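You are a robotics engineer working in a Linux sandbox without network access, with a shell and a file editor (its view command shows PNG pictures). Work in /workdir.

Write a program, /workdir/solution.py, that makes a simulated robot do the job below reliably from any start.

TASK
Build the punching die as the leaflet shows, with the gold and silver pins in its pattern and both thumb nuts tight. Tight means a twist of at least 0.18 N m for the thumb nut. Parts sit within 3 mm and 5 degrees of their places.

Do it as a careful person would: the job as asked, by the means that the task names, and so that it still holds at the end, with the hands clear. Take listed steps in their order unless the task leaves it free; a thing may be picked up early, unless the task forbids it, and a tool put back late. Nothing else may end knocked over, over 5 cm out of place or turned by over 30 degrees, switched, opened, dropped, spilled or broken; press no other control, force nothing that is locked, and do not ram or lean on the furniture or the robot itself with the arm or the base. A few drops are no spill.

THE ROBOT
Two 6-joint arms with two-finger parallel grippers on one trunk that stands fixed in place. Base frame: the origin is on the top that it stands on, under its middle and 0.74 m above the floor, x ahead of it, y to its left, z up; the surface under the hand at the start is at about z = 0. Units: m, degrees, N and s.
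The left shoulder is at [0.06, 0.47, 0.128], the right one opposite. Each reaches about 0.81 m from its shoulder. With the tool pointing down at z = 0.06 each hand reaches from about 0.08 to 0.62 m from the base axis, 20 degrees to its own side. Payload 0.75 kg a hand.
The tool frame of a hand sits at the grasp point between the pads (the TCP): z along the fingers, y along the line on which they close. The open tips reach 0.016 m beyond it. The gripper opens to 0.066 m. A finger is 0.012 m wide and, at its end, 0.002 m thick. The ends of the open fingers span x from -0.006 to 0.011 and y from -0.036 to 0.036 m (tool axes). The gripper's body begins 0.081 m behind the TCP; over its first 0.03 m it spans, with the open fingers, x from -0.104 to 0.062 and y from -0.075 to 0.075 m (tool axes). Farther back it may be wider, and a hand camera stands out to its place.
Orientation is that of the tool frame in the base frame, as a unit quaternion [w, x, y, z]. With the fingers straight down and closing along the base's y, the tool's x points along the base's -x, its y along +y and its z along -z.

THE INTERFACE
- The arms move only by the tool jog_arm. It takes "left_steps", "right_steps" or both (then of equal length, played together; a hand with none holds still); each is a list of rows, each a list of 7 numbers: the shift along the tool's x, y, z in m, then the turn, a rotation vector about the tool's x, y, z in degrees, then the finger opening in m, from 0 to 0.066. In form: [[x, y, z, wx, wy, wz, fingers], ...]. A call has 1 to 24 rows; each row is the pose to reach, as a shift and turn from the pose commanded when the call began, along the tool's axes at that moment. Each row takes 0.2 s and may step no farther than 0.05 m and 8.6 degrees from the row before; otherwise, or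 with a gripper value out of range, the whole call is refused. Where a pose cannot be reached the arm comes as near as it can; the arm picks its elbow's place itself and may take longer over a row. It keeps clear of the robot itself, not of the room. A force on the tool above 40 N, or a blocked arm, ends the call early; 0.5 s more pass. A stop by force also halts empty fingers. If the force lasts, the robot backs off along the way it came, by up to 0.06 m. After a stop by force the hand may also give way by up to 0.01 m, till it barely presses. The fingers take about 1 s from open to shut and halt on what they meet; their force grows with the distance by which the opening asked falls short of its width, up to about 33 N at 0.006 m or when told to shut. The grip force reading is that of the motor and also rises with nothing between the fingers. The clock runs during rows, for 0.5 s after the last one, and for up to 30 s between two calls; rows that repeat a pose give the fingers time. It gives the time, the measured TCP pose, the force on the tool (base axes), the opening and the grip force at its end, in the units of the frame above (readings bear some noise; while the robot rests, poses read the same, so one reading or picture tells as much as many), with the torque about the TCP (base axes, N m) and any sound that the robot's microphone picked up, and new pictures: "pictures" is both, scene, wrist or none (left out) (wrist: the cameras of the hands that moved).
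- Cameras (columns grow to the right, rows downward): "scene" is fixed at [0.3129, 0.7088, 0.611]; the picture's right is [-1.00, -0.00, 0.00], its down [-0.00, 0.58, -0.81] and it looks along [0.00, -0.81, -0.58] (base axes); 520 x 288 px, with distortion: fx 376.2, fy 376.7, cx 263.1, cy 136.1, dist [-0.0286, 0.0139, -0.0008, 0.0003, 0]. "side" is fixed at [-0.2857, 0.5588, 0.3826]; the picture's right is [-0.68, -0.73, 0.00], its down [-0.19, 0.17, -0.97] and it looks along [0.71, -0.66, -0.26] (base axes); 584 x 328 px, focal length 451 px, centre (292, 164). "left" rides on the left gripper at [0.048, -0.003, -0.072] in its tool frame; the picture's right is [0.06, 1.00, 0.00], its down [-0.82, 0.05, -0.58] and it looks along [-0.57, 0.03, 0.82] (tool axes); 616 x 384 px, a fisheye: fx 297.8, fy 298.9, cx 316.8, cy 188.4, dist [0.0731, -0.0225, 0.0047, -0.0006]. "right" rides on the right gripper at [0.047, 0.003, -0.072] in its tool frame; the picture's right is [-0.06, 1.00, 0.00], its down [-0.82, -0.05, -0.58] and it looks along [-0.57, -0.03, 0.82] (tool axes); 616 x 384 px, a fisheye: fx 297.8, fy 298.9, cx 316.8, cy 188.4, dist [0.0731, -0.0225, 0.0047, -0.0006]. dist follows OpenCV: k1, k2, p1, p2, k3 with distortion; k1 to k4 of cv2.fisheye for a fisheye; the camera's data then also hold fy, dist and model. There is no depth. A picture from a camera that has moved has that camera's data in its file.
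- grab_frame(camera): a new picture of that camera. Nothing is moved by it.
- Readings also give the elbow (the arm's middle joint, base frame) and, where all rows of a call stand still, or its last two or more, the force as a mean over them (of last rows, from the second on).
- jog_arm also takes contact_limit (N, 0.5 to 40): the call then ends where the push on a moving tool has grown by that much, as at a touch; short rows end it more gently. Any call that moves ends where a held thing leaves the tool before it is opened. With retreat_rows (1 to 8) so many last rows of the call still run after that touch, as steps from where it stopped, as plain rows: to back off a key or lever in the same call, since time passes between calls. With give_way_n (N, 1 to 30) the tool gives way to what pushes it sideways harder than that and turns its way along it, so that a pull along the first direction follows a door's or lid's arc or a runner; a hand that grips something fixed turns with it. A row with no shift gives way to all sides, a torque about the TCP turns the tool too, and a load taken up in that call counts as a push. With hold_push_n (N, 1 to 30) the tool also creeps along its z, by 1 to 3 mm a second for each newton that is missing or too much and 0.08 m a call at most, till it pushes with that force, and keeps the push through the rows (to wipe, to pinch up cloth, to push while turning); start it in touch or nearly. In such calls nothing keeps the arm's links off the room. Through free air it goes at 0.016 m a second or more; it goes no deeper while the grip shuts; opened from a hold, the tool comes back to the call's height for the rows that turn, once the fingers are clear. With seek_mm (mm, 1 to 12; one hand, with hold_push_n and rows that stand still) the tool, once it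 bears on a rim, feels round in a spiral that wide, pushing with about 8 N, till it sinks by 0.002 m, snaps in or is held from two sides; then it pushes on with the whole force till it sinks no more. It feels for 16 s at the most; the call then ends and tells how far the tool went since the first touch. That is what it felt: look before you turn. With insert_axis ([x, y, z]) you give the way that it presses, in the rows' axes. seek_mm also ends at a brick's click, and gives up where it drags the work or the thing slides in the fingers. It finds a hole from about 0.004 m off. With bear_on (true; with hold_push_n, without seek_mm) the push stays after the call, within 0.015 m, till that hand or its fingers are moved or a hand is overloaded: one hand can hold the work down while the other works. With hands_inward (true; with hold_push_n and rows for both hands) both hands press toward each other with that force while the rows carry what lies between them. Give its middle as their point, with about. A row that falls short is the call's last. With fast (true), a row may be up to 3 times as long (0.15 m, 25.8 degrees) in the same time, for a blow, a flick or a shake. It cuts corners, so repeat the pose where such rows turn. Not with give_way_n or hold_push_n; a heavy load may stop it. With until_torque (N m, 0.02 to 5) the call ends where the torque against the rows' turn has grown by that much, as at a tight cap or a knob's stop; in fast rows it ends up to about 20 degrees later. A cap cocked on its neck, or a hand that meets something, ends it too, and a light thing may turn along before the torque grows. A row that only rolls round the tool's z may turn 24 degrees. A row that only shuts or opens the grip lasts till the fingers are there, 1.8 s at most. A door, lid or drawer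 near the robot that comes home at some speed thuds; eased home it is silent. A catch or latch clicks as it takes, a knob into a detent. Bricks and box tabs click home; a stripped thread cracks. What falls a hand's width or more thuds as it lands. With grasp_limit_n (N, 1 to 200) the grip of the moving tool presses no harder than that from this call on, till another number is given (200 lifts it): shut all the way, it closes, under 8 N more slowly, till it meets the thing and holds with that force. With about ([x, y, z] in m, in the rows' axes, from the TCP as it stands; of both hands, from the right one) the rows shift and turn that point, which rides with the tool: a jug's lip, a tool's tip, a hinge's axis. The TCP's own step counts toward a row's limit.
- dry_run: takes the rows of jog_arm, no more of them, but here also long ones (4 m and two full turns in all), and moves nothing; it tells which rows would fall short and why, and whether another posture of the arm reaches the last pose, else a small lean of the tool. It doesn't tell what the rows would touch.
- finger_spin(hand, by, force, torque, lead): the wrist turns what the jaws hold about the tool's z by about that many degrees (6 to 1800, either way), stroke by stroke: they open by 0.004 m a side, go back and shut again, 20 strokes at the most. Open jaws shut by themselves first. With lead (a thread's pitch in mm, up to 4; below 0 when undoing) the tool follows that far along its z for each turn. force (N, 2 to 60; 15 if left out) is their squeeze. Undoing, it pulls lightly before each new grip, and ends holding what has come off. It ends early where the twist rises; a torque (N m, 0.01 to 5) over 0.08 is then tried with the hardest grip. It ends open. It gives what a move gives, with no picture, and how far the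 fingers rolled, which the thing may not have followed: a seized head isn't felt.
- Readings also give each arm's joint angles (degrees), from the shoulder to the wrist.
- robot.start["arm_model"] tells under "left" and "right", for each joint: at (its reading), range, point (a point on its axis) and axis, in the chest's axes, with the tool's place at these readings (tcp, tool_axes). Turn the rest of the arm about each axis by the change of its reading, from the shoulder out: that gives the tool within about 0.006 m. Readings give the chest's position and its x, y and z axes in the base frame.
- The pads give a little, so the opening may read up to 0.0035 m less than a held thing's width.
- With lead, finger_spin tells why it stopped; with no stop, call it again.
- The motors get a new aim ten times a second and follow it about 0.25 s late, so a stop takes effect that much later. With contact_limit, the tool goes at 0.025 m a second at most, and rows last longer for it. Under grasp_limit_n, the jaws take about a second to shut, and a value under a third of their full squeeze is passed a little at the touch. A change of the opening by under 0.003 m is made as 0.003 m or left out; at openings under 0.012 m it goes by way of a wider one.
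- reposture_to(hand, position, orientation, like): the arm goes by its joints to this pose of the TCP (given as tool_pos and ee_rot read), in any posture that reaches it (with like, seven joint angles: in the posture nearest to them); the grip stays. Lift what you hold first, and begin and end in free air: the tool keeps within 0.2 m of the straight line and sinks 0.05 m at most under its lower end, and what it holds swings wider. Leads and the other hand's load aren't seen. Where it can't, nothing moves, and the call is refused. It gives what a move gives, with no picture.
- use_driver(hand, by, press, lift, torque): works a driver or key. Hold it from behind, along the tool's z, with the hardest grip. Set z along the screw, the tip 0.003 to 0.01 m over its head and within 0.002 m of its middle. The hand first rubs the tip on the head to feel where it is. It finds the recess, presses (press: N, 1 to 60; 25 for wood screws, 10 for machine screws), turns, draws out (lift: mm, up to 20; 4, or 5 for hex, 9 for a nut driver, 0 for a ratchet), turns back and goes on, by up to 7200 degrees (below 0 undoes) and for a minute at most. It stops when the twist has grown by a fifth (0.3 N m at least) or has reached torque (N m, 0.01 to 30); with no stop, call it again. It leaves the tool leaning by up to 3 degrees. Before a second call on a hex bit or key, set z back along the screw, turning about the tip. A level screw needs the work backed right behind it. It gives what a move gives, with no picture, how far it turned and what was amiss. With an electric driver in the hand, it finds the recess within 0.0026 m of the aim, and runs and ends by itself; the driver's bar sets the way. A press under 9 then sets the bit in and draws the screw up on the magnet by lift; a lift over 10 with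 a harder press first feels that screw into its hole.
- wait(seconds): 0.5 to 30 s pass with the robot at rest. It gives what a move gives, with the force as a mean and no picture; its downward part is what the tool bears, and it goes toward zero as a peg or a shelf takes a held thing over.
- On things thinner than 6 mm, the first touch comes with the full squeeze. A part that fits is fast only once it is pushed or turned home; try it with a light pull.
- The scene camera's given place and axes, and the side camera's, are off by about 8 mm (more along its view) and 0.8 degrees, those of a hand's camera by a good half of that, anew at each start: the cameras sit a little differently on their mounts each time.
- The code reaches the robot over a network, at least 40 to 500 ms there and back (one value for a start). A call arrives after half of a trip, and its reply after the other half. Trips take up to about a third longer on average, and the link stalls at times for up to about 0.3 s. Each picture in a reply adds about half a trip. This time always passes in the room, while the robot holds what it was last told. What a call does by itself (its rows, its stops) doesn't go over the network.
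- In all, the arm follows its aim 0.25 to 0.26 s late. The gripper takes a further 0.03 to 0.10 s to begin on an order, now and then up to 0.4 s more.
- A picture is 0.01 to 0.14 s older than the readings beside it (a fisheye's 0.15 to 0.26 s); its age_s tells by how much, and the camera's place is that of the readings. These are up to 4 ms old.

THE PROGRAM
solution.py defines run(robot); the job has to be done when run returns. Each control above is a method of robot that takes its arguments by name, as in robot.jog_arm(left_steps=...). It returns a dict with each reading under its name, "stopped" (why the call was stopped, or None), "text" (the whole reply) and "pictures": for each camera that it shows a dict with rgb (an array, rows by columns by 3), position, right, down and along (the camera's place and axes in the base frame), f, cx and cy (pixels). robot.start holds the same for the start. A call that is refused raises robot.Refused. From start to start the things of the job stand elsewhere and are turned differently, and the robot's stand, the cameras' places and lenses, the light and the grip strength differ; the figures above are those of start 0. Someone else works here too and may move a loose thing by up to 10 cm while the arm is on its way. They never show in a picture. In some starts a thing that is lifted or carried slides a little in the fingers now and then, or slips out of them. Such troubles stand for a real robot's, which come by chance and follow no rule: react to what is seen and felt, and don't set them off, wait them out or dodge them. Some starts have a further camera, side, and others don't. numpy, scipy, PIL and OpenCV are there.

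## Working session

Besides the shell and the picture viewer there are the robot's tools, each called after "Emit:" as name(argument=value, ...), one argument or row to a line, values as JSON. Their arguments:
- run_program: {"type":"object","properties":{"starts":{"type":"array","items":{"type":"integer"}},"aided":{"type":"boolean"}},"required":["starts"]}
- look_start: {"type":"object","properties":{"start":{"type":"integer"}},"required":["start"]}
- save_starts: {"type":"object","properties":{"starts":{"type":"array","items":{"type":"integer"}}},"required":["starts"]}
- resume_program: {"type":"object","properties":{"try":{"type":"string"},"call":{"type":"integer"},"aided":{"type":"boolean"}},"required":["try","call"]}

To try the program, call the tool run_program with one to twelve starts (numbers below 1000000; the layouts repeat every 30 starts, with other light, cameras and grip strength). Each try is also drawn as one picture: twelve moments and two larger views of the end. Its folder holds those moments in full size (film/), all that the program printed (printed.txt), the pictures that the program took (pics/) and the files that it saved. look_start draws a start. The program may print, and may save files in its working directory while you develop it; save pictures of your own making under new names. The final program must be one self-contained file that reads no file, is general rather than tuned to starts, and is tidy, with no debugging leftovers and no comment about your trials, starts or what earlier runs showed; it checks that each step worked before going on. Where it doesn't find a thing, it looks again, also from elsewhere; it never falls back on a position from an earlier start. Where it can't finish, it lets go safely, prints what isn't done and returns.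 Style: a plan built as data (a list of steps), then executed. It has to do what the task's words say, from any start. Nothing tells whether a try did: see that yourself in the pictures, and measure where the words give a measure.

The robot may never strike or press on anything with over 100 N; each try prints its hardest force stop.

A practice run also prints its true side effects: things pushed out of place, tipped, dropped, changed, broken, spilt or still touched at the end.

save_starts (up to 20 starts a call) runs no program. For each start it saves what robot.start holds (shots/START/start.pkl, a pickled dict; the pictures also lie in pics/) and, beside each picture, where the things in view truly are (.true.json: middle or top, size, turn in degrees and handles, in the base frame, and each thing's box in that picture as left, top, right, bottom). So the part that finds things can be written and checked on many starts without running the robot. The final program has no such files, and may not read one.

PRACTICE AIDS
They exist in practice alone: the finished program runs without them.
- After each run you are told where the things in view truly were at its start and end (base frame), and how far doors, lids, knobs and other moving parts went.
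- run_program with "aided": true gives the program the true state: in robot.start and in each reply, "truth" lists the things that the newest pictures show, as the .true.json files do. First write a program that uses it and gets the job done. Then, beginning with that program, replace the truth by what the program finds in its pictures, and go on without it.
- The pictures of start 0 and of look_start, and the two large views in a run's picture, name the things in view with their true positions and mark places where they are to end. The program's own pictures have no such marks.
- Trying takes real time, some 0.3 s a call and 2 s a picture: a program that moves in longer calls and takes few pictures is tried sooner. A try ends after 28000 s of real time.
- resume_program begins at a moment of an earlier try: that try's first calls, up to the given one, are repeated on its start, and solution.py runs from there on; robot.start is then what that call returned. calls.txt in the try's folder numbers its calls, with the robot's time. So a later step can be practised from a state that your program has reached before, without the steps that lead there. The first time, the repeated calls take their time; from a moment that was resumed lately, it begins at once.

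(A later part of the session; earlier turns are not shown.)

```bash
cd /workdir && wc -l src/*.py solution.py && cat src/f_job.py
```

```text
   113 src/a_geom.py
   223 src/b_shape.py
   273 src/c_map.py
    65 src/d_kit.py
   235 src/e_arm.py
   649 src/f_job.py
   105 src/z_dev.py
  1518 solution.py
  3181 total
# ---------------------------------------------------------------- seeing

SEEN = 0.45                    # share of a thing's outline that has to lie on edges
OVER_ALL = POST_TOP + 22       # what travels keeps above this height
ASKEW = 6                      # a ring that leans more than this does not go onto a post
PADS = shift(3, 0, 12)         # where the pads bear, in the tool frame

# Standard deviations of twists.
ON_TABLE = np.array([1, 1, 0.02, 0.005, 0.005, 1])
FALLEN = np.array([0, 0, 7, 2, 3, 0])
TUMBLED = np.array([0, 0, 4, 8, 8, 0])
SEATED = np.array([0.3, 0.3, 0.1, 0.4, 0.4, 0])
SLID = np.array([3, 0.2, 4, 1, 4, 0.5])

# Places of the hand (x, y, z, yaw) from which the left or the right camera overlooks the table.
LOOKOUTS = {'left': ((265, 150, 290, 0), (215, 230, 260, 0), (350, 170, 260, 0), (170, 130, 270, 0)),
            'right': ((265, -150, 290, 0), (330, -365, 290, 90), (380, -170, 250, 0), (170, -130, 270, 0))}


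class Bench:
    """The arms, the things on the table, and the ways to look at them."""

    def __init__(self, robot):
        self.world = world = World()
        self.arms = {name: Arm(robot, world, name) for name in ('left', 'right')}
        self.one = {kind: Thing(world, kind) for kind in (DIE, TRAY, RACK, *BARS)}
        self.die, self.tray, self.rack = self.one[DIE], self.one[TRAY], self.one[RACK]
        riders = [Thing(world, kind, self.tray, offset) for kind, offset in ON_TRAY]
        riders += [Thing(world, GOLD_PIN, self.rack, shift(x, 0, RACK_FLOOR - 2)) for x in RACK_HOLES]
        for thing in riders:
            world.loosen(thing, SEATED + (0, 0, 2 * (thing.kind in PINS), 0, 0, 0))
        self.missed = None

    def other(self, arm):
        return self.arms['right' if arm.name == 'left' else 'left']

    def riders(self, base):
        return [thing for thing in self.world.things if thing.rides_on(base) and thing is not base]

    def room(self, points, but):
        """Distance from points to the nearest thing, other than those left out."""
        return min((thing.kind.shape.distance(carry(inverse(thing.pose()), points))
                    for thing in self.world.things if thing.known and thing not in but), default=np.inf)

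    def match(self, view, things, need=SEEN):
        """Fit things to a view; the map keeps the result only if the first of them is there."""
        saved = self.world.save()
        snap(self, view, things)  #D
        shares = self.world.fit(view, things)
        overlay(self, view, things, shares, saved)  #D
        if shares[0] < need:
            self.world.restore(saved)
            return {}
        return dict(zip(things, shares))

    def wake(self, hand):
        """Find out how the camera sits on the hand, from the fingers in its pictures at several openings.

        One picture can mislead, so each in turn leads the fit, and the result that suits all of them is kept.
        """
        arm, looks, results = self.arms[hand], [], []
        arm.get_in_step()
        self.make_way(arm)
        for place, arm.grip in zip(LOOKOUTS[hand], (OPEN, 44, 22)):
            arm.travel(flat(*place) @ DOWN, OVER_ALL + 60)
            looks.append((arm.view(), Kind('fingers', finger_shape(arm.opening), (0, 0, 0), '')))
        fingers = Thing(self.world, None, arm.hand)
        self.world.loosen(arm.camera, (3, 3, 5, 0.4, 0.4, 0.4))
        before = self.world.save()
        for first in range(len(looks)):
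            shares = []
            for view, fingers.kind in looks[first:] + looks[:first]:
                snap(self, view, [])  #D
                shares.append(self.world.fit(view, [fingers])[0])
            log('wake', np.array(shares), untwist(inverse(twist(CAMERA_MOUNTS[hand])) @ arm.camera.offset))  #D
            results.append((np.mean(shares), self.world.save()))
            self.world.restore(before)
        self.world.things.remove(fingers)
        share, result = max(results, key=lambda pair: pair[0])
        if share < 0.7:
            raise Trouble(f'the {hand} camera does not show its fingers')
        self.world.restore(result)

    def make_way(self, arm):
        for other in self.arms.values():
            if other is not arm and other.hand.pose()[1, 3] * other.side < 350:
                other.travel(flat(240, 400 * other.side, 200, 0) @ DOWN, 200)

    def guesses(self, view, thing):
        """For each place at which a thing may be, the ways in which it may lie there."""
        kind, last = thing.kind, thing.pose()
        if not kind.round:
            base, heading = RAIL_TOP * (kind in BARS) / (1 + thing.fallen), yaw_of(last) if thing.known else 90
            for T in patches(view, kind.length, kind.width, kind.colour, base, kind.height):
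                T = T @ turn(z=180 * (np.cos((yaw_of(T) - heading) * DEG) < 0))
                ways = [turn(z=180)] if kind is TRAY and not thing.known else [shift(-20), shift(20)]
                yield [T, *(T @ way for way in ways)]
            return
        found = [pair for z in (0, TRAY.height, DIE.height) for pair in circles(view, kind, z, last[:2, 3])]
        axis = np.linspace((0, 0, 1), (0, 0, kind.height), 12)
        free = [T for _, T in sorted(found, key=lambda pair: -pair[0]) if self.room(carry(T, axis), [thing]) > 0
                and (T[2, 3] == 0 or self.room(carry(T, [(0, 0, -1)]), [thing]) < 0)]
        leaning = [flat(0, 0, kind.height + 4, way) @ turn(y=22) @ shift(z=-kind.height) for way in range(0, 360, 45)]
        for T in free[:4]:
            yield [T, *(T @ way for way in leaning if kind in RINGS)]
        if kind.tall:
            for T in patches(view, kind.height, kind.girth, kind.colour, 3, kind.girth / 2):
                yield [T @ turn(z=way) @ kind.on_side for way in ((0, 180) if kind in PINS else (0, 45, 90, 135))]

    def spot(self, view, thing, need):
        """Look for a thing anywhere in a view. One view says little about tilts, so doubt is kept."""
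        before, best, last = self.world.save(), (need, None), thing.pose()
        kind, group = thing.kind, [thing, *self.riders(thing)]
        for ways in self.guesses(view, thing):
            for T in ways:
                askew = lean_of(T) > ASKEW
                doubt = ON_TABLE * (60, 60, 1, 1, 1, 20) + TUMBLED * askew + FALLEN * (thing.fallen and kind in BARS)
                self.world.put(thing, None, T, doubt, flat(*carry(T, kind.middle), yaw_of(T)))
                self.world.anchor(view, thing, 4)
                rough = self.world.doubt.copy()
                snap(self, view, group)  #D
                shares = self.world.fit(view, group)
                overlay(self, view, group, shares, before)  #D
                share = (shares[0] + np.median(shares)) / 2 - 0.06 * askew
                if kind in BARS and share > SEEN:
                    share = (share + self.world.lengthwise(view, thing)) / 2
                share -= kind.round * np.linalg.norm((thing.pose() - last)[:2, 3]) / FAR_OFF
                clear = self.room([thing.middle()], group) > kind.tall * kind.girth / 4
                _TRUE.append((share, clear, askew, thing.pose()))  #D
                if share > best[0] and (clear or not thing.fallen):
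                    self.world.doubt = rough
                    self.world.anchor(view, thing, 1.5)
                    best = share, self.world.save()
                self.world.restore(before)
            if best[0] > 0.8 and not kind.round:
                break
        if best[1]:
            self.world.restore(best[1])
            for member in group:
                member.known = True
        return best[1] is not None

    def overlook(self, arm, thing, closer):
        """A pose of the hand from which its camera has the whole length of a thing in view."""
        x, y, _ = thing.middle()
        bearing = np.arctan2(y - arm.joints.shoulder[1], x - arm.joints.shoulder[0]) / DEG
        if thing.kind.round:
            look = flat(x, y, OVER_ALL, bearing) @ shift(-45) if closer else flat(x, y, 260, bearing) @ shift(-70)
        else:
            look = flat(x, y, 260, bearing + (yaw_of(thing.pose()) - bearing) % 180 - 90) @ shift(-35)
        return arm.raised(look @ DOWN, 0)

    def search(self, arm, thing, first=0):
        """Look from one place after another until a thing has been seen from end to end, a small one from close by."""
        places = [flat(*place) @ DOWN for place in np.roll(LOOKOUTS[arm.name], -first, 0)]
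        self.make_way(arm)
        arm.grip = OPEN
        for place in [None] * (thing.known or thing.fallen) + places:
            before = self.world.save()
            for closer in (False, True):
                arm.travel(self.overlook(arm, thing, closer) if closer or place is None else place, OVER_ALL + 60)
                view = arm.view()
                if not self.spot(view, thing, SEEN if thing.kind.round and not closer else 0.6):
                    break
                ends = carry(thing.pose(), [(x * thing.kind.length / 2, 0, thing.kind.height) for x in (-1, 1)])
                if closer or (view.shows(view.pixels(ends)).all() and not thing.kind.round):
                    return True
            self.world.restore(before)
        return False

    def find(self, hand, kind, first=0):
        if not self.search(self.arms[hand], self.one[kind], first):
            raise Trouble(f'the {kind.name} is nowhere to be seen')

    def find_again(self, thing):
        """Search for a thing that has been moved or has fallen, with the free hands, the nearer one first."""
        arms = sorted(self.arms.values(), key=lambda arm: -arm.side * thing.pose()[1, 3])
        thing.fallen |= thing.kind.round
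        if not any(self.search(arm, thing) for arm in arms if not self.riders(arm.hand)):
            raise Trouble(f'the {thing.kind.name} is nowhere to be seen')
        log('found again', thing.kind, untwist(thing.pose()))  #D

    def learn_arm(self, hand):
        """See the die from several sides: how it seems to move tells the errors of the joint readings."""
        arm = self.arms[hand]
        self.find(hand, DIE)
        for x, y, z, yaw in ((40, 35, 210, 0), (170, 0, 170, -70), (110, 30, 135, 10)):
            arm.travel(self.die.pose() @ flat(x * arm.side, y, z, yaw * arm.side - 90) @ DOWN, OVER_ALL)
            self.observe(arm, self.die, (0.1, 4))
            log('learn', arm.joints.offset, untwist(self.die.pose())[[0, 1, 5]])  #D

    def sort_pins(self):
        """Tell the gold pins in the rack from the silver ones: they are longer, so their heads stand higher."""
        pins = self.riders(self.rack)
        for along, ahead in ((-70, -40), (70, -40), (-30, 10), (30, 10), (-120, -60), (120, -60)):
            arm = self.arms['left' if along > 0 else 'right']
            x, y, _ = carry(self.rack.pose(), (along, 0, 0))
            self.make_way(arm)
            arm.travel(arm.raised(shift(x + ahead, y, 190) @ DOWN, 0), OVER_ALL)
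            self.observe(arm, self.rack, (2, 8))
            pins.sort(key=lambda pin: pin.offset[2, 3])
            log('heights', np.array([pin.offset[2, 3] for pin in self.riders(self.rack)]))  #D
            if along > 0 and pins[4].offset[2, 3] - pins[3].offset[2, 3] > 1.8:
                for number, pin in enumerate(pins):
                    pin.kind = SILVER_PIN if number < 4 else GOLD_PIN
                    self.world.put(pin, self.rack, self.rack.pose() @ shift(pin.offset[0, 3], 0, RACK_FLOOR), SEATED)
                return
        raise Trouble('the gold pins cannot be told from the silver ones')

    def observe(self, arm, thing, doubts=(2, 6), others=()):
        """Measure a thing on the table, all that rides on it, and any others, from where the hand is."""
        view = arm.view()
        for doubt in doubts:
            self.world.loosen(thing, ON_TABLE * (doubt, doubt, 1, 1, 1, doubt / 3), shift(*thing.middle()))
            view.shares = self.match(view, [thing, *self.riders(thing), *others])
            if view.shares:
                return view
        self.missed = thing
        raise Trouble(f'the {thing.kind.name} is not where it was')

    def look_at(self, arm, part, doubts, need=0.35):
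        """Measure a part that lies somewhere, along with what it lies on."""
        if self.observe(arm, part.base or part, doubts).shares[part] < need:
            if part.base is not self.die:
                self.missed = part
            raise Trouble(f'the {part.kind.name} is not where it was')

    def measure_held(self, arm, part, view, looseness):
        """Find out how a part lies between the pads; if it is not where it was, it may have slid."""
        before = carry(part.offset, part.kind.feet)  #D
        for sigmas, need in ((looseness, 0.7 if part.kind in BARS else SEEN), (SLID, SEEN)):
            self.world.loosen(part, sigmas, arm.hand.pose() @ PADS)
            if self.match(view, [part], need):
                log('  held', untwist(inverse(PADS) @ part.offset @ DOWN)[:3], carry(part.offset, part.kind.feet) - before, 'w', arm.opening)  #D
                return
        raise Trouble(f'the {part.kind.name} has slipped')


# ---------------------------------------------------------------- handling

# Where one try after another aims, along the tool's x and y, in units of the part's play.
FEELERS = np.array(((0, 0), (0, 0), (-1, 0), (1, 0), (0, -1), (0, 1), (-2, 0), (2, 0)))
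TIGHT, TIGHT_ENOUGH, SNUG = 0.3, 0.25, 0.16    # N m as read, of which the wrist's friction is about 0.04
NUT_BEARS = 84.5                               # below this height a nut may meet the pressure bar


class Hands(Bench):
    """Taking, carrying and fitting parts."""

    def choose(self, arm, options, opening, but, rise):
        """Of (cost, hand pose) pairs, the one with level jaws, easy reach and room for the gripper; or (inf, None)."""
        least, best, points = np.inf, None, gripper_points(opening)
        for cost, T in options:
            angles = arm.angles_for(shift(z=rise) @ T)
            if angles is not None and arm.angles_for(T) is not None:
                cost += np.abs(angles - np.clip(angles, *EASY_RANGE)).sum() + abs(angles[5]) / 30 + 200 * abs(T[2, 1])
                body = carry(T, points)
                if cost < least and body[:, 2].min() > -6 and (room := self.room(body, but)) > 0.5:
                    least, best = min((least, best), (cost + 3 * max(8 - room, 0), T), key=lambda pair: pair[0])
        return least, best

    def grip_for(self, arm, part, T, makeshift=False):
        """Cost and hand pose of the best grip on a part at T; a makeshift grip only serves to move it elsewhere.

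        A part that lies is gripped at a slant, so that the hand can bring it upright.
        A nut is taken on the axis of the last joint.
        """
        kind, options, leans = part.kind, [], (0, 10, 20) if part.kind in PINS else (0,)
< truncated lines 278-360 >
...() - carry(rest, kind.middle))[2] + 1.5, push=1)
        log('down', untwist(part.pose()), untwist(rest))  #D
        rest = shift(*(part.middle() - carry(rest, kind.middle))[:2]) @ rest
        self.world.put(part, None, rest, ON_TABLE * (1 + 2 * part.lies()), shift(*part.middle()))
        self.let_go(arm, kind.width)

    def fetch(self, arm, part):
        """Get a part into the hand. One that lies awkwardly is first moved to a free spot, by either hand."""
        if not part.known:
            self.find_again(part)
        other, awkward = self.other(arm), lean_of(part.pose()) > 30
        for _ in range(3):
            if part.base not in (arm.hand, other.hand):
                for taker, makeshift in ((arm, awkward), (other, awkward), (arm, True), (other, True)):
                    if self.grip_for(taker, part, part.pose(), makeshift)[1] is not None:
                        break
                self.pick(taker, part, makeshift)
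            slant = lean_of(DOWN @ part.offset) * part.kind.round
            if part.base is arm.hand and slant < (55 if part.kind.tall else ASKEW):
                return
            awkward = part.lies() and part.base is other.hand
            self.set_down(other if part.base is other.hand else arm, part, arm)
        raise Trouble(f'the {arm.name} hand gets no good grip on the {part.kind.name}')

    def foot_height(self, part, onto):
        return carry(inverse(onto.pose()) @ part.pose(), part.kind.feet)[:, 2].max()

    def watch(self, arm, bar):
        """Measure a bar over the die with both cameras: its own hand's one sees it only from end on."""
        other = self.other(arm)
        other.travel(other.raised(self.die.pose() @ flat(215 * other.side, 0, 135, -90) @ DOWN, 0), OVER_ALL)
        self.measure_held(arm, bar, arm.view(), (0.3, 0.1, 0.3, 0.2, 1.5, 0.2))
        self.world.loosen(bar, (1.5, 0, 0, 0, 0, 0))
        before = carry(inverse(self.die.pose()) @ bar.pose(), bar.kind.feet)  #D
        self.observe(other, self.die, (0.3, 3), [bar])
        log('watched', before, carry(inverse(self.die.pose()) @ bar.pose(), bar.kind.feet) - before, untwist(inverse(PADS) @ bar.offset @ DOWN)[:3], 'die', untwist(self.die.pose()))  #D

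    def thread(self, arm, part, onto, x, mouth, seat):
        """Start a held part on its post or in its hole. Gives the hand's pose for each height of the part."""
        kind = part.kind
        options = [(0, onto.pose() @ flat(x, 0, seat, yaw) @ inverse(part.offset)) for yaw in kind.headings]
        _, hold = self.choose(arm, options, kind.width + 10, (part, onto), mouth - seat + 25)
        if hold is None:
            raise Trouble(f'the {arm.name} hand cannot get at the place of the {kind.name}')
        heading = yaw_of(inverse(onto.pose()) @ hold @ part.offset)
        log('thread', kind.name, arm.name, _, arm.angles_for(hold).round(), self.room(carry(hold, gripper_points(kind.width + 10)), (part, onto)))  #D

        def goal(z, y=0):
            return onto.pose() @ flat(x, y, z, heading) @ inverse(part.offset)

        self.make_way(arm)
        for attempt, nudge in enumerate(FEELERS * kind.play):
            if attempt:
                arm.slide(shift(z=14 if kind.round else 6) @ arm.hand.pose(), 6, free=False)
            if kind.round or not attempt:
                self.travel_with(arm, part, arm.raised(goal(mouth + 20, 65), 0))
                self.measure_held(arm, part, self.observe(arm, self.die), (0.6, 0.2, 0.6, 0.5, 1.5, 0.3))
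                arm.travel(arm.hover(goal(mouth), 4), goal(mouth + 16)[2, 3])
            if kind.round:
                self.observe(arm, self.die, (0.1, 2))
            else:
                self.watch(arm, part)
            arm.aim(goal(mouth) @ shift(*nudge), carry(part.offset, kind.feet), 0.3 if kind in PINS else 0.45, 3.5, 16)
            left = arm.dip(self.foot_height(part, onto) - mouth + 7, slack=3, push=1)
            if attempt and left > 4 and arm.shake_down(3) > 1.5:
                arm.shake_down(4)
            if kind is NUT:
                arm.roll_to(SWING)
            self.measure_held(arm, part, arm.view(), (0.3, 0.1, 0.3, 0.2, 0.2 if kind in PINS else 1.5, 0.2))
            log('dipped', attempt, carry(inverse(onto.pose() @ flat(x, 0, mouth, heading)) @ part.pose(), kind.feet) - kind.feet)  #D
            if self.foot_height(part, onto) < mouth - (0.8 if kind is NUT else 3):
                return goal
            if kind is NUT:
                arm.roll_to(-SWING)
        raise Trouble(f'the {kind.name} does not go in')

    def work_down(self, arm, bar, goal, level):
        """Shake a bar down past a level; where an end catches, ease it back and try a little aside."""
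        for nudge in FEELERS:
            arm.slide(arm.hover(goal(level), 4.5), 6, free=False)
            arm.aim(goal(level) @ shift(*nudge), carry(bar.offset, bar.kind.feet), 0.5, 3.5, 2)
            arm.shake_down(self.foot_height(bar, self.die) - level + 5)
            self.measure_held(arm, bar, arm.view(), (0.3, 0.1, 0.3, 0.2, 2, 0.2))
            log('worked', level, nudge, carry(inverse(self.die.pose()) @ bar.pose(), bar.kind.feet)[:, 1:])  #D
            if self.foot_height(bar, self.die) < level - 1.5:
                return
        raise Trouble(f'the {bar.kind.name} jams on the posts')

    def lower(self, arm, part, goal, seat):
        """Bring a part that has been started down to its seat; a nut stays where its thread has caught."""
        if part.kind in BARS:
            for level in sorted({POST_STEP, seat + 6}, reverse=True):
                self.work_down(arm, part, goal, level)
        elif part.kind is not NUT:
            arm.slide(arm.hover(goal(seat), 3), 6, free=False)
            left = arm.dip((arm.hand.pose() - goal(seat))[2, 3] + 0.5, push=3)
            log('seated', left)  #D
            if left > 6:
                arm.shake_down(left)

    def sits(self, arm, part, place, at_hand):
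        """Whether a part shows at its place on the die, from where the hand is or else from other sides."""
        for yaw in [None] * at_hand + [-90, -90 - 60 * arm.side]:
            if yaw is not None:
                look = self.die.pose() @ flat(place[0, 3], 0, OVER_ALL + 15, yaw) @ shift(-15) @ DOWN
                self.make_way(arm)
                arm.grip = OPEN
                arm.travel(arm.raised(look, 0), OVER_ALL)
            self.world.put(part, self.die, self.die.pose() @ place, (0.3, 0.3, 2, 0.1, 0.1, 0.05))
            share = self.observe(arm, self.die).shares[part]
            log('mounted', share, untwist(inverse(place) @ part.offset))  #D
            if share > SEEN and (part.offset - place)[2, 3] < (3.5 if part.kind in PINS else 2):
                self.world.put(part, self.die, self.die.pose() @ place, (0.3, 0.3, 0.1, 0.05, 0.05, 0.1))
                return True
        self.lose(part)
        return False

    def lose(self, part):
        """A part that fell right over its peg or hole is looked for there first; any other has to be searched for."""
        (base, home), part.fallen = part.home, True
        if base and np.linalg.norm((part.pose() - home)[:2, 3]) < 12:
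            self.world.put(part, base, home, SEATED + ON_TABLE * 3)
        else:
            self.world.put(part, None, flat(*part.pose()[:2, 3], 0, yaw_of(part.pose())), ON_TABLE)
            part.known = False

    def stroke(self, arm, nut):
        """Roll a gripped nut on, in shorter steps as it comes to bear, till it is tight or the fingers slip."""
        peak, end, opening = 0, SWING, arm.opening
        twists = []  #D
        while arm.told[5] < end - 1 and peak < TIGHT:
            step = 3 if nut.torques else 6 if peak > SNUG else 20 if nut.offset[2, 3] < NUT_BEARS else 100
            step = min(step, end - arm.told[5])
            felt = arm.roll_to(arm.told[5] + step)
            twists.append(felt)  #D
            if abs(arm.opening - opening) > 1.5 or felt < peak - 0.1 and peak > SNUG:
                break
            peak = max(peak, felt)
            nut.nudge(np.array([0, 0, -step / 360 * PITCH, 0, 0, 0]))
            if peak > 0.2 or nut.torques:
                end = min(end, arm.told[5] + 70)
        log('stroke', np.array(twists), 'w', opening, arm.opening)  #D
        if peak > SNUG and nut.offset[2, 3] < NUT_BEARS:
            nut.torques += (peak,)
        return peak


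class Job(Hands):
    """The steps of the plan, and what is done after a mishap."""

    part = None

    def mount(self, kind, hand, onto, x, mouth, seat):
        """Fetch a part, start it at the height of the mouth, lower it to its seat and see that it sits."""
        arm, onto = self.arms[hand], self.one[onto]
        place = shift(x, 0, seat + (0 if onto is self.die else onto.offset[2, 3]))
        self.part = part = self.part or min(
            (thing for thing in self.world.things if thing.kind is kind and not thing.rides_on(self.die)),
            key=lambda thing: np.linalg.norm(thing.pose()[:3, 3] - arm.joints.shoulder))
        over_place = np.linalg.norm((self.die.pose() @ place - part.pose())[:2, 3]) < 8
        if over_place and not part.rides_on(arm.hand) and self.sits(arm, part, place, False):
            return
        self.fetch(arm, part)
        if onto is not self.die:
            self.world.loosen(onto, (0.2, 0.2, 0, 0, 0, 0.08))
        self.lower(arm, part, self.thread(arm, part, onto, x, mouth, seat), seat)
        self.world.put(part, self.die, self.die.pose() @ place, SEATED)
        self.let_go(arm, kind.width)
        if not self.sits(arm, part, place, True):
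            raise Trouble(f'the {kind.name} does not sit in its place')

    def screw(self, hand, down_to=0):
        """Turn the nut on that hand's post, stroke by stroke, until it is tight or is down to a height.

        A nut that runs freely is held on the axis of the last joint, one that bears in the middle of the pads,
        and each time at another angle, as the pads slip on the corners of its knurl.
        Fingers that have sunk too low are set anew: they would catch on the pressure bar and feign a torque.
        """
        arm = self.arms[hand]
        nut, = (part for part in self.riders(self.die) if part.kind is NUT and part.offset[0, 3] * arm.side > 0)
        self.world.loosen(nut, (0.5, 0.5, 1, 0, 0, 0))
        self.close_in(arm, nut)
        for _ in range(20):
            arm.set_grip(NUT.width + 12)
            arm.roll_to(11 * len(nut.torques) - SWING)
            idle = arm.robot.last[hand + '_moment'][2]  #D
            self.world.loosen(nut, (0.3, 0.3, 0.3, 0, 0, 0))
            self.look_at(arm, nut, (0.3, 2))
            log('nut at', hand, nut.offset[2, 3], 'idle', idle, 'die', untwist(self.die.pose())[[0, 1, 5]])  #D
            if nut.offset[2, 3] < down_to:
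                return self.let_go(arm, NUT.width)
            hold = nut.pose() @ shift(z=NUT.tips + FINGER_TIP[2]) @ DOWN
            hold = hold @ turn(z=yaw_of(inverse(hold) @ arm.hand.pose())) @ shift(-PADS[0, 3] * bool(nut.torques))
            arm.aim(hold, [(0, 0, PADS[2, 3])], 0.5, 0, 4)
            if (high := (arm.hand.pose() - hold)[2, 3]) > 1:
                arm.dip(high + 0.5, push=1)
            log('  on nut', untwist(inverse(hold) @ arm.hand.pose()))  #D
            if (arm.hand.pose() - hold)[2, 3] < -2.7:
                continue
            self.shut_on(arm, nut)
            peak = self.stroke(arm, nut)
            if nut.torques and (peak >= TIGHT or sum(torque >= TIGHT_ENOUGH for torque in nut.torques) > 2):
                return self.let_go(arm, NUT.width)
        raise Trouble(f'the {hand} thumb nut does not get tight')

    def stand_clear(self):
        self.make_way(None)

    def take_stock(self):
        """Find out what the hands still hold, and lift them clear."""
        for arm in self.arms.values():
            arm.set_grip(arm.grip)
            for part in self.riders(arm.hand):
                if not part.kind.fits(arm.opening):
                    self.lose(part)
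            if arm.grip == 0 and not self.riders(arm.hand):
                arm.set_grip(arm.opening + 10)
            arm.travel(arm.raised(arm.hand.pose(), OVER_ALL + 50), 0)

    def carry_out(self, step, mishaps):
        """Do one step of the plan, trying it again after a mishap. Gives what went wrong in the end, if anything."""
        self.part, mishap = None, None
        for _ in range(8):
            try:
                if mishap:
                    self.take_stock()
                    missed, self.missed = self.missed, None
                    if missed:
                        self.find_again(missed)
                getattr(self, step[0])(*step[1:])
                return None
            except mishaps as error:
                mishap = error
                log('TROUBLE', error)  #D
        return mishap

    def give_up(self, mishaps):
        """Put down what the hands hold and take them out of the way."""
        try:
            self.take_stock()
            for arm in self.arms.values():
                for part in self.riders(arm.hand):
                    self.set_down(arm, part, arm)
            self.stand_clear()
        except mishaps as error:
            print(f'The hands could not be cleared: {error}.')


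# ---------------------------------------------------------------- the plan

def on_posts(kind, seat):
    return [('mount', kind, hand, DIE, x, POST_TOP, seat) for hand, x in POSTS.items()]


def over_posts(kind, seat):
    return 'mount', kind, 'right', DIE, 0, POST_TOP, seat


def in_holes(kind, holes):
    return [('mount', kind, 'left' if hole <= 4 else 'right', PIN_CARRIER, PIN_HOLES[hole - 1], 8, 18 - kind.height)
            for hole in holes]


PLAN = [
    ('wake', 'left'),
    ('wake', 'right'),
    ('learn_arm', 'right'),
    *(('find', 'right', bar, 1) for bar in BARS),
    ('find', 'right', RACK, 2),
    ('learn_arm', 'left'),
    ('find', 'left', TRAY, 1),
    ('sort_pins',),
    *on_posts(SPACER, 18),
    over_posts(GUIDE_BAR, 23),
    *on_posts(BUFFER, 37),
    over_posts(PIN_CARRIER, 57),
    *in_holes(GOLD_PIN, (1, 3, 8, 6)),
    *in_holes(SILVER_PIN, (7, 5, 2, 4)),
    over_posts(PRESSURE_BAR, 75),
    *on_posts(NUT, 89),
    ('screw', 'right', NUT_BEARS),
    *(('screw', hand) for hand in ('left', 'right', 'left', 'right')),     # the second round checks the first
    ('stand_clear',),
]


def describe(step):
    return ' '.join(getattr(word, 'name', word) for word in step[:3] if isinstance(word, (str, Kind)))


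def run(robot):
    job, mishaps = Job(robot), (Trouble, robot.Refused, np.linalg.LinAlgError)
    for number, step in enumerate(PLAN):
        mishap = job.carry_out(step, mishaps)
        if mishap:
            print(f'Stopped because {mishap}. Not done: {"; ".join(map(describe, PLAN[number:-1]))}.')
            job.give_up(mishaps)
            return
    print('The punching die is built and both thumb nuts are tight.')
```

```bash
cd /workdir && cat > /tmp/mont.py <<'E'
import sys, cv2, numpy as np
run=sys.argv[1]; names=sys.argv[3:]
ims=[]
for n in names:
    im=cv2.imread(f'{run}/pics/{n}.png'); cv2.putText(im,n,(5,20),0,0.6,(0,255,255),2); ims.append(im)
while len(ims)%3: ims.append(np.zeros_like(ims[0]))
cv2.imwrite(sys.argv[2],np.vstack([np.hstack(ims[i:i+3]) for i in range(0,len(ims),3)]))
E
python3 /tmp/mont.py runs/049_start265 /tmp/m1.png 106_left 108_left 110_left 114_left 117_left 120_left 129_right 132_right 135_right 138_right 148_right 151_right; sed -n 275,365p src/f_job.py
```

```text
            grip = shift(z=tips + 4) @ turn(y=-lean) @ DOWN @ inverse(PADS) @ shift(3 * (kind is NUT))
            for along in (0,) if kind.round else (0, -20, 20, -40, 40, -60, 60):
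                holds = [T @ flat(along, 0, 0, yaw) @ grip for yaw in kind.headings]
                options += [(lean_of(hold @ DOWN) / 2 + abs(along) / 4, hold) for hold in holds]
        return self.choose(arm, options, kind.width + 12, (part, part.base), 40)

    def close_in(self, arm, part, makeshift=False):
        """Bring the open fingers round a part."""
        kind, (_, hold) = part.kind, self.grip_for(arm, part, part.pose(), makeshift)
        if hold is None:
            self.missed = None if part.base else part
            raise Trouble(f'the {arm.name} hand cannot get at the {kind.name}')
        log('pick', kind.name, arm.name, 'makeshift' * bool(makeshift), _, arm.angles_for(hold).round(), self.room(carry(hold, gripper_points(kind.width + 12)), (part, part.base)))  #D
        grip, height = inverse(part.pose()) @ hold, kind.height - kind.tips + 4
        above = shift(z=height + 20) @ hold
        self.make_way(arm)
        arm.grip = OPEN if self.room(carry(above, gripper_points(OPEN)), [part]) > 6 else kind.width + 12
        arm.travel(above, OVER_ALL + 16)
        self.look_at(arm, part, (2, 6), 0.55 if part.fallen and part.base else 0.35)
        arm.grip = kind.width + 12
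        arm.slide(arm.hover(part.pose() @ grip, height))
        self.look_at(arm, part, (0.2, 2))
        arm.aim(part.pose() @ grip, carry(PADS, kind.feet / 5), 0.8, height, 6)
        arm.dip((arm.hand.pose() - part.pose() @ grip)[2, 3], push=2)
        self.look_at(arm, part, (0.2, 2))
        log('closed in', untwist(inverse(grip) @ inverse(part.pose()) @ arm.hand.pose()))  #D

    def shut_on(self, arm, part):
        arm.set_grip(0)
        log('grip', arm.opening)  #D
        if not part.kind.fits(arm.opening):
            raise Trouble(f'the fingers missed the {part.kind.name}')

    def pick(self, arm, part, makeshift=False):
        """Take a part, which the fingers draw to their middle, and lift it."""
        self.close_in(arm, part, makeshift)
        self.shut_on(arm, part)
        hand = arm.hand.pose()
        lies = inverse(hand) @ part.pose()
        pinched = (inverse(lies) @ PADS)[:3, 3] * (not part.kind.round, 0, 1)
        centred = hand @ shift(y=-carry(lies, pinched)[1]) @ lies
        part.fallen, part.home = False, (part.base, part.pose())
        doubts = (0.7, 0.4, 0.5, 1, 1, 1) if part.kind.round else (2.5, 0.4, 1.2, 1, 1, 1)
        self.world.put(part, arm.hand, centred, np.multiply(doubts, 1 + (lean_of(centred) > ASKEW)), hand @ PADS)
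        arm.slide(shift(z=40) @ hand, free=False)
        if part.kind not in PINS:
            self.measure_held(arm, part, arm.view(), (0.3, 0.1, 0.3, 0.2, 0.5, 0.2))

    def travel_with(self, arm, part, goal):
        """Carry a part over everything to where the hand is at the goal."""
        arm.travel(goal, OVER_ALL + (goal - goal @ part.offset)[2, 3] - min(part.kind.tips, 0))

    def let_go(self, arm, width):
        arm.set_grip(width + 10)
        arm.slide(shift(z=max(30, OVER_ALL - arm.hand.pose()[2, 3])) @ arm.hand.pose(), free=False)

    def set_down(self, arm, part, taker):
        """Put a part on a free spot of the table, turned so that the taker can get a good grip on it."""
        kind, handy, spots, options = part.kind, 90 * (arm.side + taker.side), [], []
        line = np.linspace(*kind.feet[[0, -1]], 9) + (0, 0, 5)
        for x, y in product(range(190, 400, 20), range(handy - 90, handy + 100, 30)):
            if all(a.angles_for(shift(x, y, 90) @ DOWN) is not None for a in (arm, taker)):
                room = self.room(carry(flat(x, y, 0, 90), line), [part])
                spots.append((max(45 - room, 0) + np.hypot(x - 220, y - handy) / 30, x, y))
        ways = [kind.on_side, kind.on_side @ turn(z=180)] if part.lies() else [shift()]
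        for (cost, x, y), yaw, way in product(sorted(spots)[:8], kind.headings, ways):
            rest = flat(x, y, 0, 90 + yaw) @ way
            cost += self.grip_for(taker, part, rest, part.lies() and arm is not taker)[0]
            options.append((cost, rest @ inverse(part.offset)))
        _, hold = self.choose(arm, options, kind.width + 10, [part], 50)
        if hold is None:
            raise Trouble(f'there is no room to put the {kind.name} down')
        rest = hold @ part.offset
        self.make_way(arm)
        self.travel_with(arm, part, arm.hover(hold, 8 - min(kind.tips, 0)))
        self.measure_held(arm, part, arm.view(), (1, 0.2, 1, 0.5, 1.5, 0))
        arm.dip((part.middle() - carry(rest, kind.middle))[2] + 1.5, push=1)
        log('down', untwist(part.pose()), untwist(rest))  #D
        rest = shift(*(part.middle() - carry(rest, kind.middle))[:2]) @ rest
        self.world.put(part, None, rest, ON_TABLE * (1 + 2 * part.lies()), shift(*part.middle()))
        self.let_go(arm, kind.width)

    def fetch(self, arm, part):
        """Get a part into the hand. One that lies awkwardly is first moved to a free spot, by either hand."""
        if not part.known:
            self.find_again(part)
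        other, awkward = self.other(arm), lean_of(part.pose()) > 30
        for _ in range(3):
            if part.base not in (arm.hand, other.hand):
                for taker, makeshift in ((arm, awkward), (other, awkward), (arm, True), (other, True)):
                    if self.grip_for(taker, part, part.pose(), makeshift)[1] is not None:
```

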